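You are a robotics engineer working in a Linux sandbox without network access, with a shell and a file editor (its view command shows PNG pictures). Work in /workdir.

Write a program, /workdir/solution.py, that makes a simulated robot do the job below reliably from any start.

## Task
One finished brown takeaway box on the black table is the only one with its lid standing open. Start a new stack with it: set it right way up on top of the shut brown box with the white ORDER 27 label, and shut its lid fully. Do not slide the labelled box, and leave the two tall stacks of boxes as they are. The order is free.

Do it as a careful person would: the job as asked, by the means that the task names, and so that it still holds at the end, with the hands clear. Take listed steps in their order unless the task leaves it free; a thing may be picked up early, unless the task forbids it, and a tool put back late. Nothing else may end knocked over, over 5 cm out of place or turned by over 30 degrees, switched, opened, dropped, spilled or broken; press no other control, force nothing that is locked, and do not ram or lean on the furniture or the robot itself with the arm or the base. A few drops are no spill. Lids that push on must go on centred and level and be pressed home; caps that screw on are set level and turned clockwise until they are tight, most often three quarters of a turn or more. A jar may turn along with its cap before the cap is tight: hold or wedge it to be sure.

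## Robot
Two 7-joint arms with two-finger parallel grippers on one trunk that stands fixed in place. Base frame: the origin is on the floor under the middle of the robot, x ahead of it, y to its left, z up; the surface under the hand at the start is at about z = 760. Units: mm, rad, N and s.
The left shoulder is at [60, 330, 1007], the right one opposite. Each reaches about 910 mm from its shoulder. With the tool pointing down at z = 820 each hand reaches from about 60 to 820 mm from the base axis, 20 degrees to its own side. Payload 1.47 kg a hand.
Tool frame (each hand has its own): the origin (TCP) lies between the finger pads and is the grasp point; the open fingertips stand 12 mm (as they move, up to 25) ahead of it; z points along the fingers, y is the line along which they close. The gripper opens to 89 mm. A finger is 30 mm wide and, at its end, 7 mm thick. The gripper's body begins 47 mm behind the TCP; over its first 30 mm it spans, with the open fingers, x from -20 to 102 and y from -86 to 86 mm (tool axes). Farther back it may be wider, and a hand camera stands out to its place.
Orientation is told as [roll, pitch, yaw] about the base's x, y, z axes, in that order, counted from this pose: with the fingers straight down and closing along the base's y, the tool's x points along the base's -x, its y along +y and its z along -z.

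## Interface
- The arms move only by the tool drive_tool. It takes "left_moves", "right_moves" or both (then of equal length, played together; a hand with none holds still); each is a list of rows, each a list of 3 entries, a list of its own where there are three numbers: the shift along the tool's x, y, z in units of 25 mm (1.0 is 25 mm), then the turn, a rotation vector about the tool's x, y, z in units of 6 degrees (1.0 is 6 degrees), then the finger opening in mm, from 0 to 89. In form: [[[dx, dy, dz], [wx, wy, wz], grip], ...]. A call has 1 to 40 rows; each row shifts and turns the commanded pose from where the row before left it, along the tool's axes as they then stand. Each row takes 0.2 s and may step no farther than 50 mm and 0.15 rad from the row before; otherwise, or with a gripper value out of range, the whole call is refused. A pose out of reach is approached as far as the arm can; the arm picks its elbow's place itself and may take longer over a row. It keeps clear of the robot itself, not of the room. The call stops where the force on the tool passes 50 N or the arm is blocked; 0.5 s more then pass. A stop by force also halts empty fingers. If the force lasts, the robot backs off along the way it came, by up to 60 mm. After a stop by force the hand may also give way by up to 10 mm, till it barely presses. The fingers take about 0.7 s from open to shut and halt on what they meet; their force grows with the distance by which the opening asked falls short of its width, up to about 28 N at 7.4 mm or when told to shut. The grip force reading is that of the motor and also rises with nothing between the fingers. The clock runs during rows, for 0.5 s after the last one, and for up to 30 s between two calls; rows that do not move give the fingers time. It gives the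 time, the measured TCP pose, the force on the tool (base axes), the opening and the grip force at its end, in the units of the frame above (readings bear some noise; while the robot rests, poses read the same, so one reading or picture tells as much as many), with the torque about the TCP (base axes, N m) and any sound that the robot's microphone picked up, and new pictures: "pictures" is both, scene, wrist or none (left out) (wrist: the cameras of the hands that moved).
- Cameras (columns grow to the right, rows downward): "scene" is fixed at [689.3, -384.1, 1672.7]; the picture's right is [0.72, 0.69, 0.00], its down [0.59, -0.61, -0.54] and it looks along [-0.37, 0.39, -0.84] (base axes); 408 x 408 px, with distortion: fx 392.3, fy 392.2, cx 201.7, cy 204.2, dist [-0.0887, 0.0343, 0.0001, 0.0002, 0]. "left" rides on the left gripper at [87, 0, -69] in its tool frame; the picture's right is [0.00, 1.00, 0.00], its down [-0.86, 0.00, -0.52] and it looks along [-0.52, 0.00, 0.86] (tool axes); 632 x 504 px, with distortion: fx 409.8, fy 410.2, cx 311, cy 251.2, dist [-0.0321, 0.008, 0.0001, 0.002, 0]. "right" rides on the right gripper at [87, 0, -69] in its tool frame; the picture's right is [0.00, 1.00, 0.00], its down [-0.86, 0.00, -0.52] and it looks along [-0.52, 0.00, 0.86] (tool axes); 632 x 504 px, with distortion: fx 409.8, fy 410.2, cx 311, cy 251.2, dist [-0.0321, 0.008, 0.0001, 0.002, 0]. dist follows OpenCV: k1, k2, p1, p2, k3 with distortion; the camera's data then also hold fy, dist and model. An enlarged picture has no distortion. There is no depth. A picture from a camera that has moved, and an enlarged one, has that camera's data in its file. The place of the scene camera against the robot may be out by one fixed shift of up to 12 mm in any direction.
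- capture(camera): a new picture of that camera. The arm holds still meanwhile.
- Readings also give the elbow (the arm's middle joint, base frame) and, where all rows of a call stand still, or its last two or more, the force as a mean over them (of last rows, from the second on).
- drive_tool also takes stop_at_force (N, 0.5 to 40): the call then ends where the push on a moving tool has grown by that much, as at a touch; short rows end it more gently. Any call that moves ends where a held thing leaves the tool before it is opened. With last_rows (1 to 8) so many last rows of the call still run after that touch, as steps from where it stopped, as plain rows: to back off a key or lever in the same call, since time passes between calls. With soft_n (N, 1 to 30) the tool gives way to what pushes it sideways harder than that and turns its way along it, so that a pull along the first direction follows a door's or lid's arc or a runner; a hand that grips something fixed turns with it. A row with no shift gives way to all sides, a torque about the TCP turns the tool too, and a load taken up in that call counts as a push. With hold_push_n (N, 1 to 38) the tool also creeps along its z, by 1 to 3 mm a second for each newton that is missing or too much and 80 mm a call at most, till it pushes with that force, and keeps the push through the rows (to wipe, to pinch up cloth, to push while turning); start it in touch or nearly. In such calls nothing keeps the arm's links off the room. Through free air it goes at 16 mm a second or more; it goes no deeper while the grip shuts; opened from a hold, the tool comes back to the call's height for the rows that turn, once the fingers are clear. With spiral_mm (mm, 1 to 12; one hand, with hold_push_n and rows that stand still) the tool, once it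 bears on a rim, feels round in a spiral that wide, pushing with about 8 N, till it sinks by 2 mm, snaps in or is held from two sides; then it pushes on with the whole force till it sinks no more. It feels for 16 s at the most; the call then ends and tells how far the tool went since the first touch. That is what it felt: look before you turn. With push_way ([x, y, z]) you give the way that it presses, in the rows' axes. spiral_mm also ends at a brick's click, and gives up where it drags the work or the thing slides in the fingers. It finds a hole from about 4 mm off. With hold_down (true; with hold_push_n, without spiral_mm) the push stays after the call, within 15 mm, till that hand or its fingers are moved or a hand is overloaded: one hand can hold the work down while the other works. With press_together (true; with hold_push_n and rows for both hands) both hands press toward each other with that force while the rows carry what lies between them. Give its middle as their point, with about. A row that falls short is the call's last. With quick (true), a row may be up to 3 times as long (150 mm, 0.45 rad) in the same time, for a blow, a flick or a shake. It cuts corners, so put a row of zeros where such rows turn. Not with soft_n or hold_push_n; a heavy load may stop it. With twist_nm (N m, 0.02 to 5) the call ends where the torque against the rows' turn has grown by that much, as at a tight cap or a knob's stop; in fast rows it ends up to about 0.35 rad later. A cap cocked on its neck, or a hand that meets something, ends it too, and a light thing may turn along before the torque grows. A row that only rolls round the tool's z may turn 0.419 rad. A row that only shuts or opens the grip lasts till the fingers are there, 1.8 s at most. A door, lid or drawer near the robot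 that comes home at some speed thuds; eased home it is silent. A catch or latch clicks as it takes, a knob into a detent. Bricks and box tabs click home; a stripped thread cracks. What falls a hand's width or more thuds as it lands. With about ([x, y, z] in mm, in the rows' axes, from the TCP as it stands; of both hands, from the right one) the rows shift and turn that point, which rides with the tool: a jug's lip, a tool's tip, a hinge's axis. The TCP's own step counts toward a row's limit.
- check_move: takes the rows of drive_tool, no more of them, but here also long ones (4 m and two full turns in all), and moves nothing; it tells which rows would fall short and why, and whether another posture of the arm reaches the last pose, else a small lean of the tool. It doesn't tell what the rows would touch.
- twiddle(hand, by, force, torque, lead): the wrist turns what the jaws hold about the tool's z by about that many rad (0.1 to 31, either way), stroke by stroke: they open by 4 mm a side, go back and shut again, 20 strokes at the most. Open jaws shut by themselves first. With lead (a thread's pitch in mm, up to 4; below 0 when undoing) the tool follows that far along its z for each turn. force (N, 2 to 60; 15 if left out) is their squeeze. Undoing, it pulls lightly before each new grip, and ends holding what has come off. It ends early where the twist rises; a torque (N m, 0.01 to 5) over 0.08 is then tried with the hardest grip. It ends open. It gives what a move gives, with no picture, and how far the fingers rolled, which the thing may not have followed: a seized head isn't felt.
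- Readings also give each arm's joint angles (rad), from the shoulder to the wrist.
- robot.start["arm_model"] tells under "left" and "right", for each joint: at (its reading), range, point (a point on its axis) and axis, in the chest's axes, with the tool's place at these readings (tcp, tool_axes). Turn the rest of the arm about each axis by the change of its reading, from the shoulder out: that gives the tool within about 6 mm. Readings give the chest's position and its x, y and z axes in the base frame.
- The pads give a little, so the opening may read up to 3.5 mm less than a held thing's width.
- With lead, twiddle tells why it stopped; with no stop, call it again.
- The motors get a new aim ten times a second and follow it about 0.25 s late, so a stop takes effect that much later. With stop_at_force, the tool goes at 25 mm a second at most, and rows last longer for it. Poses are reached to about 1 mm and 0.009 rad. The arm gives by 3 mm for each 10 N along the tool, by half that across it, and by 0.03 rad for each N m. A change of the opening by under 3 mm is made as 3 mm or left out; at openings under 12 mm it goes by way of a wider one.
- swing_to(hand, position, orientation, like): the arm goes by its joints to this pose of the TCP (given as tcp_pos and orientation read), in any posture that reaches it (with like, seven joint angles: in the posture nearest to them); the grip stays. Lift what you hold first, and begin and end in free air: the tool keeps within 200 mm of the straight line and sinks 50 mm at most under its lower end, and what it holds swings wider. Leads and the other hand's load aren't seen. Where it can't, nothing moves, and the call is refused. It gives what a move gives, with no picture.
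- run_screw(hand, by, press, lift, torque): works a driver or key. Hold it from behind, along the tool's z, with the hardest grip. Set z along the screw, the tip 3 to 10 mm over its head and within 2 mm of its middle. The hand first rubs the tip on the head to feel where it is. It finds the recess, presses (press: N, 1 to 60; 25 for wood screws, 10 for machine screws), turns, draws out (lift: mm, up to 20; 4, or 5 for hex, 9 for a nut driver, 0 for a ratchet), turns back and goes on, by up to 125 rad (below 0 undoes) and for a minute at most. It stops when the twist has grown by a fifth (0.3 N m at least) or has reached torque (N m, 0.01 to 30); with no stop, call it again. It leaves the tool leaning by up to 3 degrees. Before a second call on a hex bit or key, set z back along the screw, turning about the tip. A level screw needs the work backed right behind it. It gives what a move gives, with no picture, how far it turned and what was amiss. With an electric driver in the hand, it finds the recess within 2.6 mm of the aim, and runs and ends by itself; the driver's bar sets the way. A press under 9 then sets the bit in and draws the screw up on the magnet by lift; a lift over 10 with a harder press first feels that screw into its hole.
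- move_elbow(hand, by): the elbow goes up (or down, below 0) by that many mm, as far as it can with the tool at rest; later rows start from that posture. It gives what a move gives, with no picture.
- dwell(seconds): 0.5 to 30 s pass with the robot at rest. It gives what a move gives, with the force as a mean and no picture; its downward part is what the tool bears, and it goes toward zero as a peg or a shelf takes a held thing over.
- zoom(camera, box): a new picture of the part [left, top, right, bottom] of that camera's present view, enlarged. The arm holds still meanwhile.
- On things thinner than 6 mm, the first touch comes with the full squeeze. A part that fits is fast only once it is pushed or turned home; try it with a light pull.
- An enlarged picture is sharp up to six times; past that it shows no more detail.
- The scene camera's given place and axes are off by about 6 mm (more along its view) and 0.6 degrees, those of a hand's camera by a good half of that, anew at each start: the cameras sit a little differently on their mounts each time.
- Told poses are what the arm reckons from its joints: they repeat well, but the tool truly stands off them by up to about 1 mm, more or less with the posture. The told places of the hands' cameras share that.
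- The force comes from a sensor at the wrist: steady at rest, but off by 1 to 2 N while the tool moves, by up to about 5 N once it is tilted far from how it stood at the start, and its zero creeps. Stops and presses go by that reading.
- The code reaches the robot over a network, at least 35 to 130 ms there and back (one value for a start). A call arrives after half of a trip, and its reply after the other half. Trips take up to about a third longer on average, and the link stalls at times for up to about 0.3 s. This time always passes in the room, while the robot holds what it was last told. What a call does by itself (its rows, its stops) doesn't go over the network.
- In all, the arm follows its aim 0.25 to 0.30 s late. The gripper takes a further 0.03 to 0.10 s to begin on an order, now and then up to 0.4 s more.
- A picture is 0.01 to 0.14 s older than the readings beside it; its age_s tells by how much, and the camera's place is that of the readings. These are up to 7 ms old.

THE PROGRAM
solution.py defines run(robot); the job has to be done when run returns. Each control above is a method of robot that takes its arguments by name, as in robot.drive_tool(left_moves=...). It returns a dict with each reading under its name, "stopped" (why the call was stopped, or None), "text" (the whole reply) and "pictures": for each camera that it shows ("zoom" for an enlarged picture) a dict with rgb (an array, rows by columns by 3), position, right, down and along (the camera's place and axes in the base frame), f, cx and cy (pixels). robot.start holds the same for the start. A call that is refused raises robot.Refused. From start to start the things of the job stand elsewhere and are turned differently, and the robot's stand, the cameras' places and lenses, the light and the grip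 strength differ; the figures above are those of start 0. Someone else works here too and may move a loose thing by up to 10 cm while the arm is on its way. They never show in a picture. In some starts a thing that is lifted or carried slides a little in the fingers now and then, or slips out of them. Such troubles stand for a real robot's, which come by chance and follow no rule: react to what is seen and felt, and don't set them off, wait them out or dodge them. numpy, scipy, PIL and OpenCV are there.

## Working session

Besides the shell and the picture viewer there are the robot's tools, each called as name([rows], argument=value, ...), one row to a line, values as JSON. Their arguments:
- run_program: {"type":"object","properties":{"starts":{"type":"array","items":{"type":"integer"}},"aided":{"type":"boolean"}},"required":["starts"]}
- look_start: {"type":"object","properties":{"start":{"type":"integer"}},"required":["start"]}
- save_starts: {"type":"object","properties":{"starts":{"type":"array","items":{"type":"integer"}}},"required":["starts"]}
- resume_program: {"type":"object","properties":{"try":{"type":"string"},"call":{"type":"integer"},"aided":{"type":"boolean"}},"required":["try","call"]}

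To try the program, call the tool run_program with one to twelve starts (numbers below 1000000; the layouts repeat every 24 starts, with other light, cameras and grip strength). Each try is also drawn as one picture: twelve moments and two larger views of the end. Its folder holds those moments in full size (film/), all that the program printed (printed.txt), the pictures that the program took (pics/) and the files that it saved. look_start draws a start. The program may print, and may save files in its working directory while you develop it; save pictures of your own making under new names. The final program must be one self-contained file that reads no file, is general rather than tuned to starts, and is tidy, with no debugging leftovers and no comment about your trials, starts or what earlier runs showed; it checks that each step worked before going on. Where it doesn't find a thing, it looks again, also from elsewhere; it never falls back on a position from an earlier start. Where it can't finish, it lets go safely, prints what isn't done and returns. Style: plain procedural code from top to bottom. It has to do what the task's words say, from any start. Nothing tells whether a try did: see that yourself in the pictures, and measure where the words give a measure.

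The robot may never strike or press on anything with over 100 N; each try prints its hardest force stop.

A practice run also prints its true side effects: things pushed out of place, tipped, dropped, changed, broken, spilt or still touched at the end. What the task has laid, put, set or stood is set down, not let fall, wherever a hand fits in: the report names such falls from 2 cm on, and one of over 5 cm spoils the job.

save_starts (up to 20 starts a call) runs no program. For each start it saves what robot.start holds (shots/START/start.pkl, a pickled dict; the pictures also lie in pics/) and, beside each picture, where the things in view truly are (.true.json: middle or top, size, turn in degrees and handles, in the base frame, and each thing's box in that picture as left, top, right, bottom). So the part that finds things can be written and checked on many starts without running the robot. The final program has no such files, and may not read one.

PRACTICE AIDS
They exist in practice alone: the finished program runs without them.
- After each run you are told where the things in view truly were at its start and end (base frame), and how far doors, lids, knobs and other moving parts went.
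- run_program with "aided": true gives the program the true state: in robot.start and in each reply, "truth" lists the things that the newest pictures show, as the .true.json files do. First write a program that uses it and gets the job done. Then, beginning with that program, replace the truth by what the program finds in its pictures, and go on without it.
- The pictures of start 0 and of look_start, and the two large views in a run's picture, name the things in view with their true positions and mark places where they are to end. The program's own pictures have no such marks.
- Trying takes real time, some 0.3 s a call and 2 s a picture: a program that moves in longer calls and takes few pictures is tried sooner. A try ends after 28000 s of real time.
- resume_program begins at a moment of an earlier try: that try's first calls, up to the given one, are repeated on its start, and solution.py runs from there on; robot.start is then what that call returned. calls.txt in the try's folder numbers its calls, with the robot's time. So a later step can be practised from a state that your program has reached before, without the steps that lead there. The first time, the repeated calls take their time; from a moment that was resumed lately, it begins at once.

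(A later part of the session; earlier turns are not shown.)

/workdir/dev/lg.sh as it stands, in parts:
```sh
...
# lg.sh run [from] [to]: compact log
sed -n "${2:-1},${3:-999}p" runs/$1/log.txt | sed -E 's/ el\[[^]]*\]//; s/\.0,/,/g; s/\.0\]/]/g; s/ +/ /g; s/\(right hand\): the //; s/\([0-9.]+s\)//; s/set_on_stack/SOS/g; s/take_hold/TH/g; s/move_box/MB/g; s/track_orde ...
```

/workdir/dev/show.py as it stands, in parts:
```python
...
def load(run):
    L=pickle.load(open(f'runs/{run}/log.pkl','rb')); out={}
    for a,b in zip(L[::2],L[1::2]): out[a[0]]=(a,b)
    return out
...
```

```bash
cd /workdir; grep -h 'out of reach\|REFUSED' runs/024_*/log.txt | cut -c1-300; for s in 137 146 0 132; do echo == $s; grep -E 'elbow|r (set_fingers<take_hold|lower)|l shut_lid' runs/024_start$s/log.txt | sed -E 's/ el\[[^]]*\]//; s/ +/ /g; s/F\[[^]]*\]//; s/w[0-9.]+ //; s/\(right hand\).*J/J/; s/\(left hand\).*J/J/' | cut -c1-120; done
```

```text
== 137
 #5 r elbow [ 49. -378. 1301.] J[ 0.8 -0.3 -0.5 2.1 0.4 1.2 -1.4] 
 #23 r elbow [ -54. -415. 1269.] J[ 0.6 -0.7 -0.1 2.5 0.3 0.9 -0.9] 
 #35 r set_fingers<take_hold t38 [400. 15. 801.]  J[ 1.1 0.2 -0.2 1.5 -1.8]
 #55 r elbow [ 6. -398. 1292.] J[ 0.7 -0.5 -0.4 2.3 0.6 1.1 -1.7] 
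 #67 r set_fingers<take_hold t77 [393. 22. 823.]  J[ 1. 0.2 -0.2 1.4 -2.4]
 #87 r elbow [ -31. -397. 1282.] J[ 0.6 -0.6 -0.1 2.5 0.7 0.8 -1.3] 
 #99 r set_fingers<take_hold t116 [392. 94. 843.]  J[ 0.9 0.2 -0.1 1.8 -2.3]
 #119 r elbow [ 30. -380. 1299.] J[ 0.8 -0.4 -0.3 2.3 0.7 1. -1.7] 
 #131 r set_fingers<take_hold t154 [398. 96. 842.]  J[ 0.9 0.3 -0.2 1.5 -2.3]
 #145 r lower<set_down t170 [426. 258. 896.]  3 J[ 1.3 0.6 -0.3 0.7 -0.8]
 #146 r lower<set_down t171 [426. 258. 896.]  2 J[ 1.3 0.6 -0.3 0.7 -0.8]
 #156 r elbow [ 82. -315. 1304.] J[ 1.2 -0.1 -0.3 1.9 0.2 0.9 -0.5] 
 #168 r set_fingers<take_hold t196 [421. 239. 863.]  J[ 1.2 0.5 -0.2 0.7 -0.8]
 #182 r lower<set_down t212 [422. 363. 896.]  3 J[ 1.2 0.9 -0.3 0.5 -0.5]
 #183 r lower<set_down t213 [422. 363. 896.]  3 J[ 1.2 0.9 -0.3 0.5 -0.5]
 #194 r elbow [ 107. -235. 1285.] J[ 1.3 0.2 -0.3 1.5 0.3 0.9 -0.4] 
 #206 r set_fingers<take_hold t244 [415. 343. 863.]  J[ 1.2 0.8 -0.2 0.4 -0.5]
 #218 r lower<set_on_stack t254 [420. 362. 863.]  14 J[ 1.2 0.9 -0.2 0.4 -0.5]
 #219 r lower<set_on_stack t255 [420. 362. 863.]  3 J[ 1.2 0.9 -0.2 0.4 -0.5]
 #228 l elbow [ -45. 423. 1269.] J[ 0.5 -0.6 -0.7 1.9 0. 1.8 -3. ] 
 #229 l shut_lid t273 [ 577. 518. 1158.]  J[ 0.2 0.5 -1. 0.4 -2.4]
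 #232 l shut_lid t275 [ 576. 518. 1052.]  J[ 0.4 0.4 -1. 0.3 -2.4]
 #233 l shut_lid t282 [481. 207. 933.]  J[ 1. -0.1 -0.7 -0.1 -1.5]
 #234 l shut_lid t285 [483. 205. 913.]  9 J[ 1. -0. -0.7 -0. -1.6]
 #235 l shut_lid t288 [ 336. 421. 1170.]  J[ 1. -1. -0.8 -0.3 -2.6]
== 146
 #5 r elbow [ 1. -397. 1291.] J[ 0.6 -0.5 -0.4 2.3 0.4 1.2 -1.4] 
 #17 r set_fingers<take_hold t16 [410. -32. 800.]  J[ 0.9 0.2 -0.3 1.2 -2. ]
 #37 r elbow [ 54. -370. 1302.] J[ 0.7 -0.3 -0.5 2.1 0.6 1.3 -1.8] 
 #49 r set_fingers<take_hold t52 [417. 2. 838.]  J[ 0.9 0.2 -0.4 1.3 -2.3]
 #65 r lower<set_down t76 [415. -4. 845.]  27 J[ 1. 0.1 -0.3 1.1 -1.7]
 #66 r lower<set_down t77 [415. -4. 845.]  2 J[ 1. 0.1 -0.3 1.1 -1.7]
 #76 r elbow [ 6. -392. 1293.] J[ 0.6 -0.4 -0.4 2.3 0.4 1.2 -1.4] 
 #88 r set_fingers<take_hold t101 [412. -37. 800.]  J[ 0.8 0.2 -0.3 1.2 -2. ]
 #108 r lower<set_down t131 [428. -33. 845.]  27 J[ 0.8 0.1 -0.3 1. -1.9]
 #109 r lower<set_down t132 [428. -33. 845.]  2 J[ 0.8 0.1 -0.3 1. -1.9]
 #119 r elbow [ 77. -346. 1304.] J[ 0.6 -0.1 -0.5 2. 0.5 1.4 -1.8] 
 #131 r set_fingers<take_hold t155 [433. -64. 801.]  J[ 0.8 0.3 -0.3 1. -2.2]
 #149 r lower<set_down t177 [431. 199. 897.]  2 J[ 1.1 0.4 -0.2 0.7 -1.2]
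 #150 r lower<set_down t178 [431. 199. 897.]  2 J[ 1.1 0.4 -0.2 0.7 -1.2]
 #160 r elbow [ 75. -323. 1304.] J[ 0.8 -0.1 -0.1 1.9 0.4 1. -0.9] 
 #172 r set_fingers<take_hold t201 [427. 180. 863.]  J[ 1. 0.4 -0.1 0.8 -1.2]
 #186 r lower<set_down t214 [421. 308. 896.]  3 J[ 1.1 0.7 -0.1 0.6 -0.9]
 #187 r lower<set_down t215 [421. 309. 896.]  2 J[ 1.1 0.7 -0.1 0.6 -0.9]
 #198 r elbow [ 113. -263. 1292.] J[ 1. 0.1 -0.1 1.6 0.4 1. -0.8] 
 #210 r set_fingers<take_hold t243 [418. 288. 864.]  J[ 1. 0.7 -0. 0.5 -0.9]
 #222 r lower<set_on_stack t252 [420. 311. 863.]  14 J[ 1.1 0.7 -0. 0.5 -0.9]
 #223 r lower<set_on_stack t253 [420. 311. 863.]  3 J[ 1.1 0.7 -0. 0.5 -0.9]
 #232 l elbow [ -35. 386. 1283.] J[ 0.3 -0.5 -0.6 1.9 0.2 1.8 -3. ] 
 #233 l shut_lid t271 [ 538. 500. 1158.]  J[ 0.2 0.2 -0.6 0.1 -2.1]
 #236 l shut_lid t273 [ 538. 499. 1053.]  J[ 0.2 0.1 -0.6 0.1 -2. ]
 #237 l shut_lid t281 [515. 174. 934.]  J[ 0.5 0.1 -0.2 0. -1.3]
 #238 l shut_lid t283 [513. 173. 913.]  9 J[ 0.5 0.1 -0.2 0. -1.3]
 #239 l shut_lid t287 [ 351. 393. 1171.]  J[ 0.6 -0.7 -0.7 0. -2.8]
== 0
 #5 r elbow [ -55. -377. 1277.] J[ 0.3 -0.6 -0.2 2.4 0.4 1.3 -1.5] 
 #17 r set_fingers<take_hold t18 [367. -82. 801.]  J[ 0.7 0. -0.1 1.2 -2.1]
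 #41 r elbow [ -20. -380. 1289.] J[ 0.4 -0.5 -0.3 2.3 0.6 1.3 -1.8] 
 #53 r set_fingers<take_hold t64 [355. -28. 825.]  J[ 0.7 0. -0.1 1.3 -2.4]
 #69 r lower<set_down t90 [345. -23. 844.]  26 J[ 0.8 -0.1 0. 1.1 -1.7]
 #70 r lower<set_down t91 [345. -23. 844.]  2 J[ 0.8 -0.1 0. 1.1 -1.7]
 #80 r elbow [ -88. -390. 1258.] J[ 0.3 -0.7 -0.1 2.5 0.4 1.3 -1.4] 
 #92 r set_fingers<take_hold t115 [344. -58. 800.]  J[ 0.8 0. -0.1 1.4 -2.1]
 #116 r elbow [ -46. -399. 1276.] J[ 0.5 -0.6 -0.2 2.4 0.7 1.2 -1.6] 
 #128 r set_fingers<take_hold t159 [331. 39. 846.]  J[ 0.8 0. -0. 1.6 -2.3]
 #142 r lower<set_down t174 [346. 177. 897.]  3 J[ 0.9 0.2 0.1 0.6 -1.1]
 #143 r lower<set_down t175 [345. 177. 897.]  3 J[ 0.9 0.2 0.1 0.6 -1.1]
 #153 r elbow [ 15. -350. 1301.] J[ 0.6 -0.3 0.1 2.1 0.5 1.1 -1. ] 
 #165 r set_fingers<take_hold t200 [348. 159. 864.]  J[ 0.7 0.3 0.3 0.7 -1.2]
 #179 r lower<set_down t214 [347. 288. 895.]  3 J[ 1. 0.5 0.1 0.4 -0.8]
 #180 r lower<set_down t215 [347. 288. 895.]  2 J[ 1. 0.5 0.1 0.4 -0.8]
 #191 r elbow [ 80. -298. 1302.] J[ 0.7 -0.1 0.2 1.8 0.4 1. -0.8] 
 #203 r set_fingers<take_hold t246 [350. 268. 865.]  J[ 0.8 0.5 0.3 0.3 -0.8]
 #215 r lower<set_on_stack t256 [347. 286. 864.]  14 J[ 0.9 0.6 0.3 0.3 -0.7]
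 #216 r lower<set_on_stack t257 [346. 286. 864.]  3 J[ 0.9 0.6 0.3 0.3 -0.7]
 #225 l elbow [ -95. 371. 1258.] J[ 0.1 -0.7 -0.4 2. 0.2 1.9 -3. ] 
 #226 l shut_lid t275 [ 459. 487. 1157.]  J[-0. -0.1 -0.3 -0. -1.9]
 #229 l shut_lid t277 [ 458. 486. 1053.]  J[-0. -0.2 -0.3 -0.1 -1.9]
 #230 l shut_lid t285 [455. 160. 935.]  J[ 0.2 -0.1 0.2 0. -1.2]
 #231 l shut_lid t288 [455. 159. 913.]  10 J[ 0.2 -0.1 0.2 0. -1.2]
 #232 l shut_lid t291 [ 288. 378. 1171.]  J[ 0.5 -0.8 -0.6 0. -2.8]
== 132
 #5 r elbow [ 94. -367. 1300.] J[ 1. -0.1 -1.2 1.9 0.4 1.4 -1.8] 
 #17 r set_fingers<take_hold t18 [ 514. -179. 800.]  J[ 1. 0.5 -0.9 1.2 -2.3]
 #35 r elbow [ 114. -335. 1300.] J[ 1. 0. -1.1 1.8 0.5 1.5 -1.9] 
 #47 r set_fingers<take_hold t53 [ 509. -152. 800.]  J[ 1. 0.5 -0.8 1.1 -2.3]
 #75 r elbow [ 151. -286. 1287.] J[ 0.9 0.2 -1. 1.6 0.7 1.6 -2.1] 
 #87 r set_fingers<take_hold t102 [496. -92. 800.]  J[ 1. 0.5 -0.8 1.1 -2.3]
 #111 r lower<set_down t138 [500. -54. 898.]  9 J[ 1.2 0.2 -0.8 1.1 -1.8]
 #121 r elbow [ 32. -382. 1299.] J[ 0.7 -0.3 -0.5 2.2 0.4 1.1 -1.4] 
 #133 r set_fingers<take_hold t165 [487. -65. 800.]  J[ 0.8 0.3 -0.3 1.2 -2. ]
 #157 r lower<set_down t203 [516. -84. 841.]  28 J[ 0.7 0.3 -0.4 1. -2.1]
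 #158 r lower<set_down t204 [516. -84. 841.]  2 J[ 0.7 0.3 -0.4 1. -2.1]
 #168 r elbow [ 138. -323. 1294.] J[ 0.4 0.1 -0.5 1.7 0.6 1.5 -1.9] 
 #180 r set_fingers<take_hold t230 [ 521. -120. 801.]  J[ 0.6 0.4 -0.4 0.9 -2.2]
 #198 r lower<set_down t256 [500. 115. 898.]  3 J[ 0.8 0.5 -0.2 0.9 -1.7]
 #199 r lower<set_down t257 [500. 115. 898.]  3 J[ 0.8 0.5 -0.2 0.9 -1.7]
 #209 r elbow [ 166. -273. 1279.] J[ 0.6 0.2 -0.3 1.4 0.6 1.5 -1.6] 
 #221 r set_fingers<take_hold t282 [505. 96. 863.]  J[ 0.8 0.5 -0.2 0.8 -1.7]
 #239 r lower<set_down t300 [493. 240. 895.]  3 J[ 0.9 0.7 -0.2 0.7 -1.4]
 #240 r lower<set_down t301 [493. 240. 895.]  3 J[ 0.9 0.7 -0.1 0.7 -1.4]
 #251 r elbow [ 203. -221. 1244.] J[ 0.7 0.5 -0.2 1.1 0.6 1.5 -1.3] 
 #263 r set_fingers<take_hold t330 [497. 221. 864.]  J[ 0.9 0.7 -0.1 0.7 -1.5]
 #275 r lower<set_on_stack t340 [493. 242. 864.]  13 J[ 0.9 0.8 -0.1 0.7 -1.4]
 #276 r lower<set_on_stack t341 [493. 241. 864.]  3 J[ 0.9 0.8 -0.1 0.7 -1.4]
 #285 l elbow [ 44. 356. 1303.] J[ 0.2 -0.2 -0.4 1.7 0.3 1.7 -3.1] 
 #286 l shut_lid t359 [ 545. 463. 1158.]  J[ 0.1 0.2 -0.4 0.1 -1.6]
 #289 l shut_lid t361 [ 544. 462. 1053.]  J[ 0.1 0.1 -0.4 0. -1.6]
 #290 l shut_lid t369 [631. 146. 933.]  J[ 0.4 0.5 -0.2 0.1 -1. ]
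 #291 l shut_lid t372 [631. 147. 913.]  10 J[ 0.4 0.5 -0.2 0.1 -1.1]
 #292 l shut_lid t375 [ 444. 361. 1172.]  J[ 0.2 -0.2 -0.5 0.3 -3.1]
```

```bash
cd /workdir; cp dev/main.py solution.py; awk 'length>105{print FILENAME": "FNR": "length}' solution.py; python -m pyflakes solution.py 2>&1 | head; wc -l solution.py; grep -nE 'truth|open\(|pickle|start [0-9]' solution.py
```

```text
solution.py: 545: 106
python3.13: No module named pyflakes
696 solution.py
```

run_program(starts=[200,201,202,203,204,205,206,207,208,209,210,211])

```text
start 200: the program ran to its end; ended at 81 s after 57 calls; force stops 0; side effects: none; picture: runs/025_start200/film.png
truly, at the start (base frame, mm): takeaway box middle [570.0, -131.0, 789.0], turned 90.0 degrees; box lid middle [570.0, 50.0, 874.0], turned to 98.0 degrees (shut 0.0, open 98.0)
truly, at the end (base frame, mm): takeaway box middle [541.0, 232.0, 853.0], turned 89.0 degrees; box lid middle [541.0, 228.0, 872.0], turned to -0.0 degrees (shut 0.0, open 98.0); box lid middle [550.0, 234.0, 808.0], turned to -0.0 degrees (shut 0.0, open 98.0)
truly, parts that move: box lid turns from 0 (shut) to 98 (open) degrees: 98 at the start, 98 to 98 on the way, 98 at the end; tray right corner tab turns from 90 (shut) to 0 (open) degrees: -0.1 at the start, -0.1 to -0.1 on the way, -0.1 at the end; tray right corner tab turns from 90 (shut) to 0 (open) degrees: -0 at the start, -0 to -0 on the way, -0 at the end; tray right corner tab turns from 90 (shut) to 0 (open) degrees: -0 at the start, -0 to -0 on the way, -0 at the end; tray right corner tab turns from 90 (shut) to 0 (open) degrees: -0 at the start, -0 to -0 on the way, -0 at the end; tray right corner tab turns from 90 (shut) to 0 (open) degrees: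 0.3 at the start, 0.3 to 0.3 on the way, 0.3 at the end; tray right corner tab turns from 90 (shut) to 0 (open) degrees: 0.3 at the start, 0.3 to 0.3 on the way, 0.3 at the end; tray right corner tab turns from 90 (shut) to 0 (open) degrees: 0.3 at the start, 0.3 to 0.3 on the way, 0.3 at the end
Done: the box stands on the labelled box with its lid shut.

start 201: the program ran to its end; ended at 83 s after 57 calls; force stops 0; side effects: none; picture: runs/025_start201/film.png
truly, at the start (base frame, mm): takeaway box middle [520.0, -81.0, 789.0], turned 90.0 degrees; order box middle [500.0, 280.0, 789.0], turned -90.0 degrees; box lid middle [520.0, 100.0, 874.0], turned to 98.0 degrees (shut 0.0, open 98.0); box lid middle [500.0, 284.0, 808.0], turned to -0.0 degrees (shut 0.0, open 98.0); cardboard scrap middle [431.0, -360.0, 761.0], turned -90.0 degrees; cardboard disc middle [490.0, -346.0, 761.0], turned -90.0 degrees; cardboard disc middle [506.0, -336.0, 761.0], turned -90.0 degrees; sleeve of 6 oz foam cups middle [709.0, -378.0, 975.0], turned -90.0 degrees; cardboard scrap middle [522.0, -332.0, 761.0], turned -90.0 degrees
truly, at the end (base frame, mm): takeaway box middle [501.0, 285.0, 853.0], turned 90.0 degrees; box lid middle [501.0, 281.0, 872.0], turned to -0.0 degrees (shut 0.0, open 98.0); box lid middle [500.0, 284.0, 808.0], turned to -0.0 degrees (shut 0.0, open 98.0)
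truly, parts that move: box lid turns from 0 (shut) to 98 (open) degrees: 98 at the start, 98 to 98 on the way, 98 at the end; box lid turns from 0 (shut) to 98 (open) degrees: -0 at the start, -0 to -0 on the way, -0 at the end; box lid turns from 0 (shut) to 98 (open) degrees: 98 at the start, 98 to 98 on the way, 98 at the end; tray right corner tab turns from 90 (shut) to 0 (open) degrees: -0.1 at the start, -0.1 to -0.1 on the way, -0.1 at the end; tray right corner tab turns from 90 (shut) to 0 (open) degrees: -0 at the start, -0 to -0 on the way, -0 at the end; tray right corner tab turns from 90 (shut) to 0 (open) degrees: -0 at the start, -0 to -0 on the way, -0 at the end; tray right corner tab turns from 90 (shut) to 0 (open) degrees: 0.3 at the start, 0.3 to 0.3 on the way, 0.3 at the end; tray right corner tab turns from 90 (shut) to 0 (open) degrees: -0 at the start, -0 to -0 on the way, -0 at the end
Done: the box stands on the labelled box with its lid shut.

start 202: the program ran to its end; ended at 82 s after 57 calls; force stops 0; side effects: none; picture: runs/025_start202/film.png
truly, at the start (base frame, mm): takeaway box middle [570.0, -80.0, 789.0], turned 90.0 degrees; order box middle [550.0, 281.0, 789.0], turned -90.0 degrees; box lid middle [570.0, 100.0, 874.0], turned to 98.0 degrees (shut 0.0, open 98.0); box lid middle [550.0, 284.0, 808.0], turned to -0.0 degrees (shut 0.0, open 98.0)
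truly, at the end (base frame, mm): takeaway box middle [551.0, 286.0, 853.0], turned 90.0 degrees; box lid middle [551.0, 283.0, 872.0], turned to -0.0 degrees (shut 0.0, open 98.0); box lid middle [550.0, 284.0, 808.0], turned to -0.0 degrees (shut 0.0, open 98.0)
truly, parts that move: box lid turns from 0 (shut) to 98 (open) degrees: 98 at the start, 98 to 98 on the way, 98 at the end; box lid turns from 0 (shut) to 98 (open) degrees: -0 at the start, -0 to -0 on the way, -0 at the end; box lid turns from 0 (shut) to 98 (open) degrees: 98 at the start, 98 to 98 on the way, 98 at the end; tray right corner tab turns from 90 (shut) to 0 (open) degrees: -0.1 at the start, -0.1 to -0.1 on the way, -0.1 at the end; tray right corner tab turns from 90 (shut) to 0 (open) degrees: -0 at the start, -0 to -0 on the way, -0 at the end; tray right corner tab turns from 90 (shut) to 0 (open) degrees: -0 at the start, -0 to -0 on the way, -0 at the end; tray right corner tab turns from 90 (shut) to 0 (open) degrees: -0 at the start, -0 to -0 on the way, -0 at the end; tray right corner tab turns from 90 (shut) to 0 (open) degrees: 0.3 at the start, 0.3 to 0.3 on the way, 0.3 at the end
Done: the box stands on the labelled box with its lid shut.

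start 203: the program ran to its end; ended at 84 s after 57 calls; force stops 0; side effects: none; picture: runs/025_start203/film.png
truly, at the start (base frame, mm): takeaway box middle [520.0, -131.0, 789.0], turned 90.0 degrees; box lid middle [520.0, 50.0, 874.0], turned to 98.0 degrees (shut 0.0, open 98.0); box lid middle [500.0, 234.0, 808.0], turned to -0.0 degrees (shut 0.0, open 98.0)
truly, at the end (base frame, mm): takeaway box middle [500.0, 236.0, 853.0], turned 90.0 degrees; box lid middle [500.0, 232.0, 872.0], turned to -0.0 degrees (shut 0.0, open 98.0); box lid middle [500.0, 234.0, 808.0], turned to -0.0 degrees (shut 0.0, open 98.0); box lid middle [455.0, 800.0, 1065.0], turned to -0.0 degrees (shut 0.0, open 98.0)
truly, parts that move: box lid turns from 0 (shut) to 98 (open) degrees: 98 at the start, 98 to 98 on the way, 98 at the end; box lid turns from 0 (shut) to 98 (open) degrees: -0 at the start, -0 to -0 on the way, -0 at the end; box lid turns from 0 (shut) to 98 (open) degrees: 98 at the start, 98 to 98 on the way, 98 at the end; tray right corner tab turns from 90 (shut) to 0 (open) degrees: -0.1 at the start, -0.1 to -0.1 on the way, -0.1 at the end; tray right corner tab turns from 90 (shut) to 0 (open) degrees: -0 at the start, -0 to -0 on the way, -0 at the end; tray right corner tab turns from 90 (shut) to 0 (open) degrees: -0 at the start, -0 to -0 on the way, -0 at the end; tray right corner tab turns from 90 (shut) to 0 (open) degrees: 0.3 at the start, 0.3 to 0.3 on the way, 0.3 at the end; tray right corner tab turns from 90 (shut) to 0 (open) degrees: -0 at the start, -0 to -0 on the way, -0 at the end
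Done: the box stands on the labelled box with its lid shut.

start 204: the program ran to its end; ended at 86 s after 61 calls; force stops 0; side effects: none; picture: runs/025_start204/film.png
truly, at the start (base frame, mm): takeaway box middle [620.0, -231.0, 789.0], turned 90.0 degrees; order box middle [610.0, 209.0, 789.0], turned -75.0 degrees; box lid middle [620.0, -50.0, 874.0], turned to 98.0 degrees (shut 0.0, open 98.0); box lid middle [609.0, 213.0, 808.0], turned to -0.0 degrees (shut 0.0, open 98.0)
truly, at the end (base frame, mm): takeaway box middle [609.0, 214.0, 853.0], turned 105.0 degrees; order box middle [610.0, 209.0, 789.0], turned -75.0 degrees; box lid middle [610.0, 211.0, 872.0], turned to -0.0 degrees (shut 0.0, open 98.0); box lid middle [554.0, 700.0, 1065.0], turned to -0.0 degrees (shut 0.0, open 98.0); box lid middle [561.0, 715.0, 1130.0], turned to -0.0 degrees (shut 0.0, open 98.0); takeaway box middle [557.0, 715.0, 1111.0], turned 180.0 degrees; takeaway box middle [551.0, 700.0, 1046.0], turned 180.0 degrees; box lid middle [571.0, 697.0, 1001.0], turned to -0.0 degrees (shut 0.0, open 98.0); takeaway box middle [567.0, 697.0, 982.0], turned 176.0 degrees; box lid middle [609.0, 213.0, 808.0], turned to -0.0 degrees (shut 0.0, open 98.0); box lid middle [570.0, 706.0, 936.0], turned to -0.0 degrees (shut 0.0, open 98.0)
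truly, parts that move: box lid turns from 0 (shut) to 98 (open) degrees: 98 at the start, 98 to 98 on the way, 98 at the end; box lid turns from 0 (shut) to 98 (open) degrees: -0 at the start, -0 to -0 on the way, -0 at the end; box lid turns from 0 (shut) to 98 (open) degrees: 98 at the start, 98 to 98 on the way, 98 at the end; tray right corner tab turns from 90 (shut) to 0 (open) degrees: -0.1 at the start, -0.1 to -0.1 on the way, -0.1 at the end; tray right corner tab turns from 90 (shut) to 0 (open) degrees: -0 at the start, -0 to -0 on the way, -0 at the end; tray right corner tab turns from 90 (shut) to 0 (open) degrees: -0 at the start, -0 to -0 on the way, -0 at the end; tray right corner tab turns from 90 (shut) to 0 (open) degrees: -0 at the start, -0 to -0 on the way, -0 at the end; tray right corner tab turns from 90 (shut) to 0 (open) degrees: 0.3 at the start, 0.3 to 0.3 on the way, 0.3 at the end
Done: the box stands on the labelled box with its lid shut.

start 205: the program ran to its end; ended at 109 s after 87 calls; force stops 0; side effects: none; picture: runs/025_start205/film.png
truly, at the start (base frame, mm): takeaway box middle [520.0, -81.0, 789.0], turned 90.0 degrees; box lid middle [520.0, 100.0, 874.0], turned to 98.0 degrees (shut 0.0, open 98.0)
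truly, at the end (base frame, mm): takeaway box middle [501.0, 284.0, 853.0], turned 90.0 degrees; box lid middle [501.0, 280.0, 872.0], turned to -0.0 degrees (shut 0.0, open 98.0); box lid middle [500.0, 284.0, 808.0], turned to -0.0 degrees (shut 0.0, open 98.0)
truly, parts that move: box lid turns from 0 (shut) to 98 (open) degrees: 98 at the start, 98 to 98 on the way, 98 at the end; box lid turns from 0 (shut) to 98 (open) degrees: 98 at the start, 98 to 98 on the way, 98 at the end; box lid turns from 0 (shut) to 98 (open) degrees: -0 at the start, -0 to -0 on the way, -0 at the end; tray right corner tab turns from 90 (shut) to 0 (open) degrees: -0.1 at the start, -0.1 to -0.1 on the way, -0.1 at the end; tray right corner tab turns from 90 (shut) to 0 (open) degrees: -0 at the start, -0 to -0 on the way, -0 at the end; tray right corner tab turns from 90 (shut) to 0 (open) degrees: -0 at the start, -0 to -0 on the way, -0 at the end; tray right corner tab turns from 90 (shut) to 0 (open) degrees: -0 at the start, -0 to -0 on the way, -0 at the end; tray right corner tab turns from 90 (shut) to 0 (open) degrees: 0.3 at the start, 0.3 to 0.3 on the way, 0.3 at the end
Done: the box stands on the labelled box with its lid shut.

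start 206: the program ran to its end; ended at 83 s after 57 calls; force stops 0; side effects: none; picture: runs/025_start206/film.png
truly, at the start (base frame, mm): takeaway box middle [470.0, -131.0, 789.0], turned 90.0 degrees; box lid middle [470.0, 50.0, 874.0], turned to 98.0 degrees (shut 0.0, open 98.0); box lid middle [450.0, 234.0, 808.0], turned to -0.0 degrees (shut 0.0, open 98.0); sleeve of 6 oz foam cups middle [659.0, -428.0, 975.0], turned -90.0 degrees
truly, at the end (base frame, mm): takeaway box middle [449.0, 234.0, 853.0], turned 89.0 degrees; box lid middle [449.0, 230.0, 872.0], turned to -0.0 degrees (shut 0.0, open 98.0); box lid middle [450.0, 234.0, 808.0], turned to -0.0 degrees (shut 0.0, open 98.0)
truly, parts that move: box lid turns from 0 (shut) to 98 (open) degrees: 98 at the start, 98 to 98 on the way, 98 at the end; box lid turns from 0 (shut) to 98 (open) degrees: -0 at the start, -0 to -0 on the way, -0 at the end; box lid turns from 0 (shut) to 98 (open) degrees: 98 at the start, 98 to 98 on the way, 98 at the end; tray right corner tab turns from 90 (shut) to 0 (open) degrees: -0.1 at the start, -0.1 to -0.1 on the way, -0.1 at the end; tray right corner tab turns from 90 (shut) to 0 (open) degrees: -0 at the start, -0 to -0 on the way, -0 at the end; tray right corner tab turns from 90 (shut) to 0 (open) degrees: -0 at the start, -0 to -0 on the way, -0 at the end; tray right corner tab turns from 90 (shut) to 0 (open) degrees: -0 at the start, -0 to -0 on the way, -0 at the end; tray right corner tab turns from 90 (shut) to 0 (open) degrees: 0.3 at the start, 0.3 to 0.3 on the way, 0.3 at the end
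Done: the box stands on the labelled box with its lid shut.

start 207: the program ran to its end; ended at 85 s after 57 calls; force stops 0; side effects: none; picture: runs/025_start207/film.png
truly, at the start (base frame, mm): takeaway box middle [470.0, -181.0, 789.0], turned 90.0 degrees; box lid middle [470.0, 0.0, 874.0], turned to 98.0 degrees (shut 0.0, open 98.0); box lid middle [450.0, 184.0, 808.0], turned to -0.0 degrees (shut 0.0, open 98.0)
truly, at the end (base frame, mm): takeaway box middle [449.0, 187.0, 853.0], turned 90.0 degrees; box lid middle [449.0, 183.0, 872.0], turned to -0.0 degrees (shut 0.0, open 98.0); box lid middle [450.0, 184.0, 808.0], turned to -0.0 degrees (shut 0.0, open 98.0); box lid middle [404.0, 750.0, 1065.0], turned to -0.0 degrees (shut 0.0, open 98.0)
truly, parts that move: box lid turns from 0 (shut) to 98 (open) degrees: 98 at the start, 98 to 98 on the way, 98 at the end; box lid turns from 0 (shut) to 98 (open) degrees: -0 at the start, -0 to -0 on the way, -0 at the end; box lid turns from 0 (shut) to 98 (open) degrees: 98 at the start, 98 to 98 on the way, 98 at the end; tray right corner tab turns from 90 (shut) to 0 (open) degrees: -0.1 at the start, -0.1 to -0.1 on the way, -0.1 at the end; tray right corner tab turns from 90 (shut) to 0 (open) degrees: -0 at the start, -0 to -0 on the way, -0 at the end; tray right corner tab turns from 90 (shut) to 0 (open) degrees: -0 at the start, -0 to -0 on the way, -0 at the end; tray right corner tab turns from 90 (shut) to 0 (open) degrees: -0 at the start, -0 to -0 on the way, -0 at the end; tray right corner tab turns from 90 (shut) to 0 (open) degrees: 0.3 at the start, 0.3 to 0.3 on the way, 0.3 at the end
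Done: the box stands on the labelled box with its lid shut.

start 208: the program ran to its end; ended at 83 s after 57 calls; force stops 0; side effects: none; picture: runs/025_start208/film.png
truly, at the start (base frame, mm): takeaway box middle [520.0, -81.0, 789.0], turned 90.0 degrees; box lid middle [520.0, 100.0, 874.0], turned to 98.0 degrees (shut 0.0, open 98.0); box lid middle [500.0, 284.0, 808.0], turned to -0.0 degrees (shut 0.0, open 98.0)
truly, at the end (base frame, mm): takeaway box middle [500.0, 285.0, 853.0], turned 90.0 degrees; box lid middle [500.0, 281.0, 872.0], turned to -0.0 degrees (shut 0.0, open 98.0); box lid middle [500.0, 284.0, 808.0], turned to -0.0 degrees (shut 0.0, open 98.0)
truly, parts that move: box lid turns from 0 (shut) to 98 (open) degrees: 98 at the start, 98 to 98 on the way, 98 at the end; box lid turns from 0 (shut) to 98 (open) degrees: -0 at the start, -0 to -0 on the way, -0 at the end; box lid turns from 0 (shut) to 98 (open) degrees: 98 at the start, 98 to 98 on the way, 98 at the end; tray right corner tab turns from 90 (shut) to 0 (open) degrees: -0.1 at the start, -0.1 to -0.1 on the way, -0.1 at the end; tray right corner tab turns from 90 (shut) to 0 (open) degrees: -0 at the start, -0 to -0 on the way, -0 at the end; tray right corner tab turns from 90 (shut) to 0 (open) degrees: -0 at the start, -0 to -0 on the way, -0 at the end; tray right corner tab turns from 90 (shut) to 0 (open) degrees: -0 at the start, -0 to -0 on the way, -0 at the end; tray right corner tab turns from 90 (shut) to 0 (open) degrees: 0.3 at the start, 0.3 to 0.3 on the way, 0.3 at the end
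Done: the box stands on the labelled box with its lid shut.

start 209: the program ran to its end; ended at 87 s after 57 calls; force stops 0; side effects: none; picture: runs/025_start209/film.png
truly, at the start (base frame, mm): takeaway box middle [570.0, -81.0, 789.0], turned 90.0 degrees; order box middle [505.0, 286.0, 789.0], turned 164.0 degrees; box lid middle [570.0, 100.0, 874.0], turned to 98.0 degrees (shut 0.0, open 98.0); box lid middle [508.0, 285.0, 808.0], turned to -0.0 degrees (shut 0.0, open 98.0)
truly, at the end (base frame, mm): takeaway box middle [508.0, 282.0, 853.0], turned 74.0 degrees; order box middle [505.0, 286.0, 789.0], turned 164.0 degrees; box lid middle [506.0, 278.0, 872.0], turned to -0.0 degrees (shut 0.0, open 98.0); box lid middle [508.0, 285.0, 808.0], turned to -0.0 degrees (shut 0.0, open 98.0)
truly, parts that move: box lid turns from 0 (shut) to 98 (open) degrees: 98 at the start, 98 to 98 on the way, 98 at the end; box lid turns from 0 (shut) to 98 (open) degrees: -0 at the start, -0 to -0 on the way, -0 at the end; box lid turns from 0 (shut) to 98 (open) degrees: 98 at the start, 98 to 98 on the way, 98 at the end; tray right corner tab turns from 90 (shut) to 0 (open) degrees: -0.1 at the start, -0.1 to -0.1 on the way, -0.1 at the end; tray right corner tab turns from 90 (shut) to 0 (open) degrees: -0 at the start, -0 to -0 on the way, -0 at the end; tray right corner tab turns from 90 (shut) to 0 (open) degrees: -0 at the start, -0 to -0 on the way, -0 at the end; tray right corner tab turns from 90 (shut) to 0 (open) degrees: 0.3 at the start, 0.3 to 0.3 on the way, 0.3 at the end; tray right corner tab turns from 90 (shut) to 0 (open) degrees: -0 at the start, -0 to -0 on the way, -0 at the end
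Done: the box stands on the labelled box with its lid shut.

start 210: the program ran to its end; ended at 80 s after 57 calls; force stops 0; side effects: none; picture: runs/025_start210/film.png
truly, at the start (base frame, mm): takeaway box middle [470.0, -181.0, 789.0], turned 90.0 degrees; box lid middle [470.0, 0.0, 874.0], turned to 98.0 degrees (shut 0.0, open 98.0); box lid middle [450.0, 184.0, 808.0], turned to -0.0 degrees (shut 0.0, open 98.0); kitchen roll pack middle [797.0, 203.0, 1060.0], turned -91.0 degrees
truly, at the end (base frame, mm): takeaway box middle [450.0, 185.0, 853.0], turned 90.0 degrees; box lid middle [450.0, 181.0, 872.0], turned to -0.0 degrees (shut 0.0, open 98.0); box lid middle [450.0, 184.0, 808.0], turned to -0.0 degrees (shut 0.0, open 98.0)
truly, parts that move: box lid turns from 0 (shut) to 98 (open) degrees: 98 at the start, 98 to 98 on the way, 98 at the end; box lid turns from 0 (shut) to 98 (open) degrees: -0 at the start, -0 to -0 on the way, -0 at the end; box lid turns from 0 (shut) to 98 (open) degrees: 98 at the start, 98 to 98 on the way, 98 at the end; tray right corner tab turns from 90 (shut) to 0 (open) degrees: -0.1 at the start, -0.1 to -0.1 on the way, -0.1 at the end; tray right corner tab turns from 90 (shut) to 0 (open) degrees: -0 at the start, -0 to -0 on the way, -0 at the end; tray right corner tab turns from 90 (shut) to 0 (open) degrees: -0 at the start, -0 to -0 on the way, -0 at the end; tray right corner tab turns from 90 (shut) to 0 (open) degrees: -0 at the start, -0 to -0 on the way, -0 at the end; tray right corner tab turns from 90 (shut) to 0 (open) degrees: 0.3 at the start, 0.3 to 0.3 on the way, 0.3 at the end
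Done: the box stands on the labelled box with its lid shut.

start 211: the program ran to its end; ended at 101 s after 72 calls; force stops 0; side effects: none; picture: runs/025_start211/film.png
truly, at the start (base frame, mm): takeaway box middle [570.0, -181.0, 789.0], turned 90.0 degrees; order box middle [550.0, 180.0, 789.0], turned -90.0 degrees; box lid middle [570.0, 0.0, 874.0], turned to 98.0 degrees (shut 0.0, open 98.0); box lid middle [550.0, 184.0, 808.0], turned to -0.0 degrees (shut 0.0, open 98.0)
truly, at the end (base frame, mm): takeaway box middle [550.0, 187.0, 853.0], turned 90.0 degrees; box lid middle [550.0, 183.0, 872.0], turned to -0.0 degrees (shut 0.0, open 98.0); box lid middle [550.0, 184.0, 808.0], turned to -0.0 degrees (shut 0.0, open 98.0); box lid middle [504.0, 750.0, 1065.0], turned to -0.0 degrees (shut 0.0, open 98.0)
truly, parts that move: box lid turns from 0 (shut) to 98 (open) degrees: 98 at the start, 98 to 98 on the way, 98 at the end; box lid turns from 0 (shut) to 98 (open) degrees: -0 at the start, -0 to -0 on the way, -0 at the end; box lid turns from 0 (shut) to 98 (open) degrees: 98 at the start, 97.9 to 98 on the way, 98 at the end; tray right corner tab turns from 90 (shut) to 0 (open) degrees: -0.1 at the start, -0.1 to -0.1 on the way, -0.1 at the end; tray right corner tab turns from 90 (shut) to 0 (open) degrees: -0 at the start, -0 to -0 on the way, -0 at the end; tray right corner tab turns from 90 (shut) to 0 (open) degrees: -0 at the start, -0 to -0 on the way, -0 at the end; tray right corner tab turns from 90 (shut) to 0 (open) degrees: 0.3 at the start, 0.3 to 0.3 on the way, 0.3 at the end; tray right corner tab turns from 90 (shut) to 0 (open) degrees: -0 at the start, -0 to -0 on the way,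 -0 at the end
Done: the box stands on the labelled box with its lid shut.
```

View /workdir/runs/025_start200/film.png

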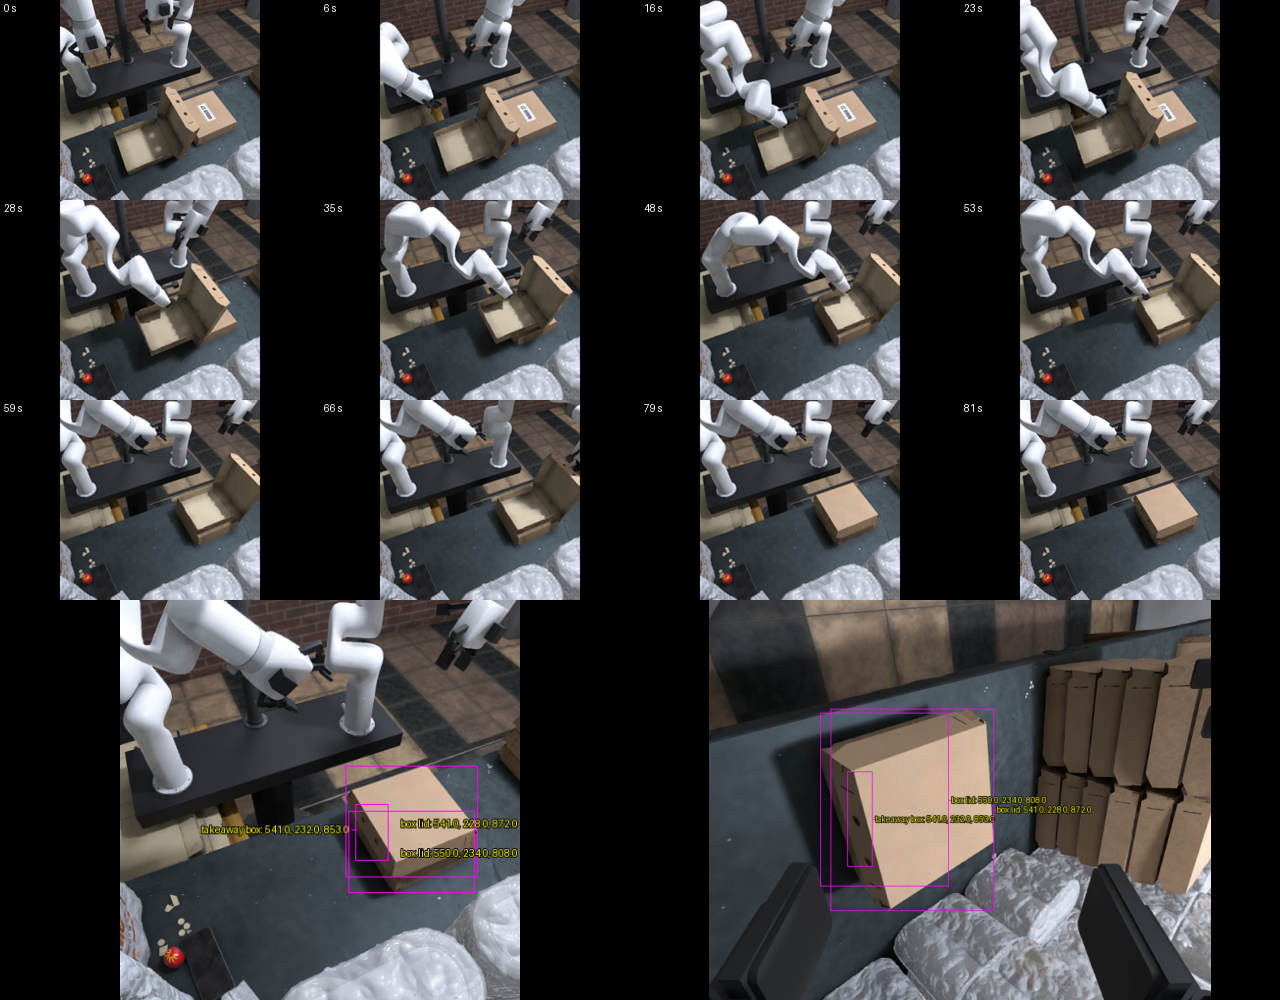

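```bash
cd /workdir; ls runs/025_start205/film runs/025_start205/pics | head -60; cat runs/025_start205/printed.txt; cat dev/mont.py
```

```text
runs/025_start205/film:
00_0s.png
01_14s.png
02_20s.png
03_35s.png
04_46s.png
05_53s.png
06_64s.png
07_69s.png
08_81s.png
09_92s.png
10_101s.png
11_109s.png

runs/025_start205/pics:
000_left.json
000_left.png
000_right.json
000_right.png
000_scene.json
000_scene.png
001_left.json
001_left.png
002_right.json
002_right.png
007_left.json
007_left.png
008_right.json
008_right.png
010_left.json
010_left.png
011_right.json
011_right.png
013_left.json
013_left.png
014_right.json
014_right.png
017_left.json
017_left.png
018_right.json
018_right.png
020_left.json
020_left.png
021_right.json
021_right.png
025_left.json
025_left.png
026_right.json
026_right.png
030_left.json
030_left.png
031_right.json
031_right.png
035_left.json
035_left.png
036_right.json
036_right.png
046_left.json
046_left.png
047_right.json
Done: the box stands on the labelled box with its lid shut.
import sys,cv2,numpy as np
n=int(sys.argv[1]); w=int(sys.argv[2]); fs=sys.argv[3:]
h=int(w*0.8)
ims=[]
for f in fs:
    im=cv2.imread(f); s=min(w/im.shape[1],h/im.shape[0]); im=cv2.resize(im,None,fx=s,fy=s,interpolation=cv2.INTER_AREA)
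    c=np.zeros((h,w,3),np.uint8); c[:im.shape[0],:im.shape[1]]=im[:h,:w]
    cv2.putText(c,f.split('/')[-1][:-4] if not f.startswith('runs') else f.split('/')[1][4:]+' '+f.split('/')[-1][:-4],(4,16),0,0.5,(0,255,255),1); ims.append(c)
while len(ims)%n: ims.append(ims[0]*0)
cv2.imwrite('/workdir/dev/v.png',np.vstack([np.hstack(ims[i:i+n]) for i in range(0,len(ims),n)]))
```

```bash
cd /workdir; python dev/mont.py 4 380 $(for s in 200 201 202 203 204 205 206 207 208 209 210 211; do ls runs/025_start$s/pics/*_right.png | tail -1; done)
```

```text
(no output)
```

View /workdir/dev/v.png

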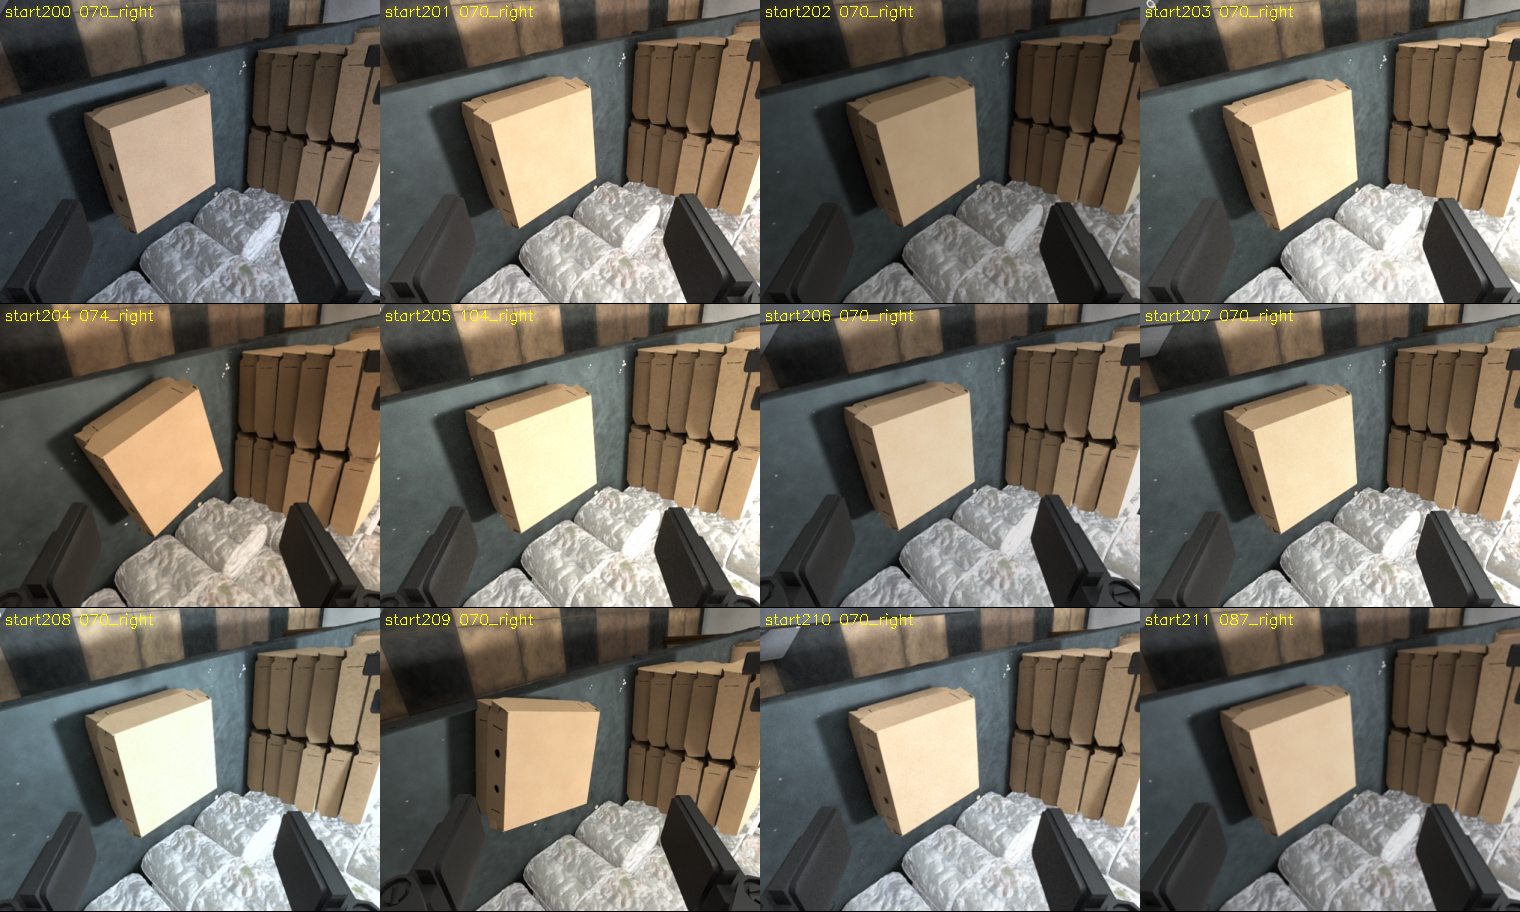

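```bash
cd /workdir; python dev/mont.py 5 300 $(ls runs/025_start205/pics/*_left.png | sed -n 2,16p) $(ls runs/025_start211/pics/*_left.png | sed -n 2,11p); cat > dev/tr.py <<'E'
import sys,glob,json,numpy as np
for r in sys.argv[1:]:
    print(r, ' '.join('%s:%s'%(f.split('/')[-1][:3],np.round(json.load(open(f))['position']).astype(int).tolist()) for f in sorted(glob.glob(f'runs/{r}/pics/*_right.json'))).replace(', ',','))
E
python dev/tr.py 025_start205 025_start211 025_start204 025_start203
```

```text
025_start205 000:[255,-191,1267] 002:[255,-190,1267] 008:[416,-111,1168] 011:[415,-71,993] 014:[415,-31,948] 018:[414,9,903] 021:[414,9,903] 026:[416,8,999] 031:[408,129,1000] 036:[401,251,1000] 047:[401,116,1200] 052:[402,135,1232] 056:[402,174,1056] 059:[403,215,1012] 063:[403,254,966] 066:[402,253,966] 070:[402,254,999] 076:[394,373,1000] 090:[250,18,1253] 095:[250,18,1254] 104:[250,18,1254]
025_start211 000:[220,-244,1228] 002:[220,-244,1228] 008:[462,-207,1168] 011:[463,-166,992] 015:[462,-207,1168] 020:[260,-189,1300] 026:[520,-207,1167] 029:[512,-166,993] 032:[504,-130,948] 036:[495,-90,903] 039:[495,-90,903] 044:[494,-89,998] 049:[492,51,1000] 054:[469,163,1001] 059:[446,280,1002] 073:[300,-75,1253] 077:[301,-75,1253] 087:[300,-75,1253]
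025_start204 000:[234,-224,1258] 002:[234,-224,1258] 008:[514,-261,1168] 011:[516,-222,992] 014:[517,-182,947] 018:[517,-144,904] 021:[517,-144,904] 026:[518,-142,998] 031:[493,-64,1000] 036:[492,46,1000] 041:[490,158,999] 046:[487,271,998] 060:[358,-42,1254] 065:[359,-42,1254] 074:[359,-42,1254]
025_start203 000:[263,-174,1285] 002:[263,-174,1285] 008:[414,-155,1168] 011:[412,-116,993] 015:[412,-73,948] 018:[412,-35,903] 022:[412,-35,902] 026:[413,-36,999] 032:[406,86,999] 037:[401,207,1000] 042:[394,330,999] 056:[249,-25,1254] 061:[250,-25,1254] 070:[249,-24,1254]
```

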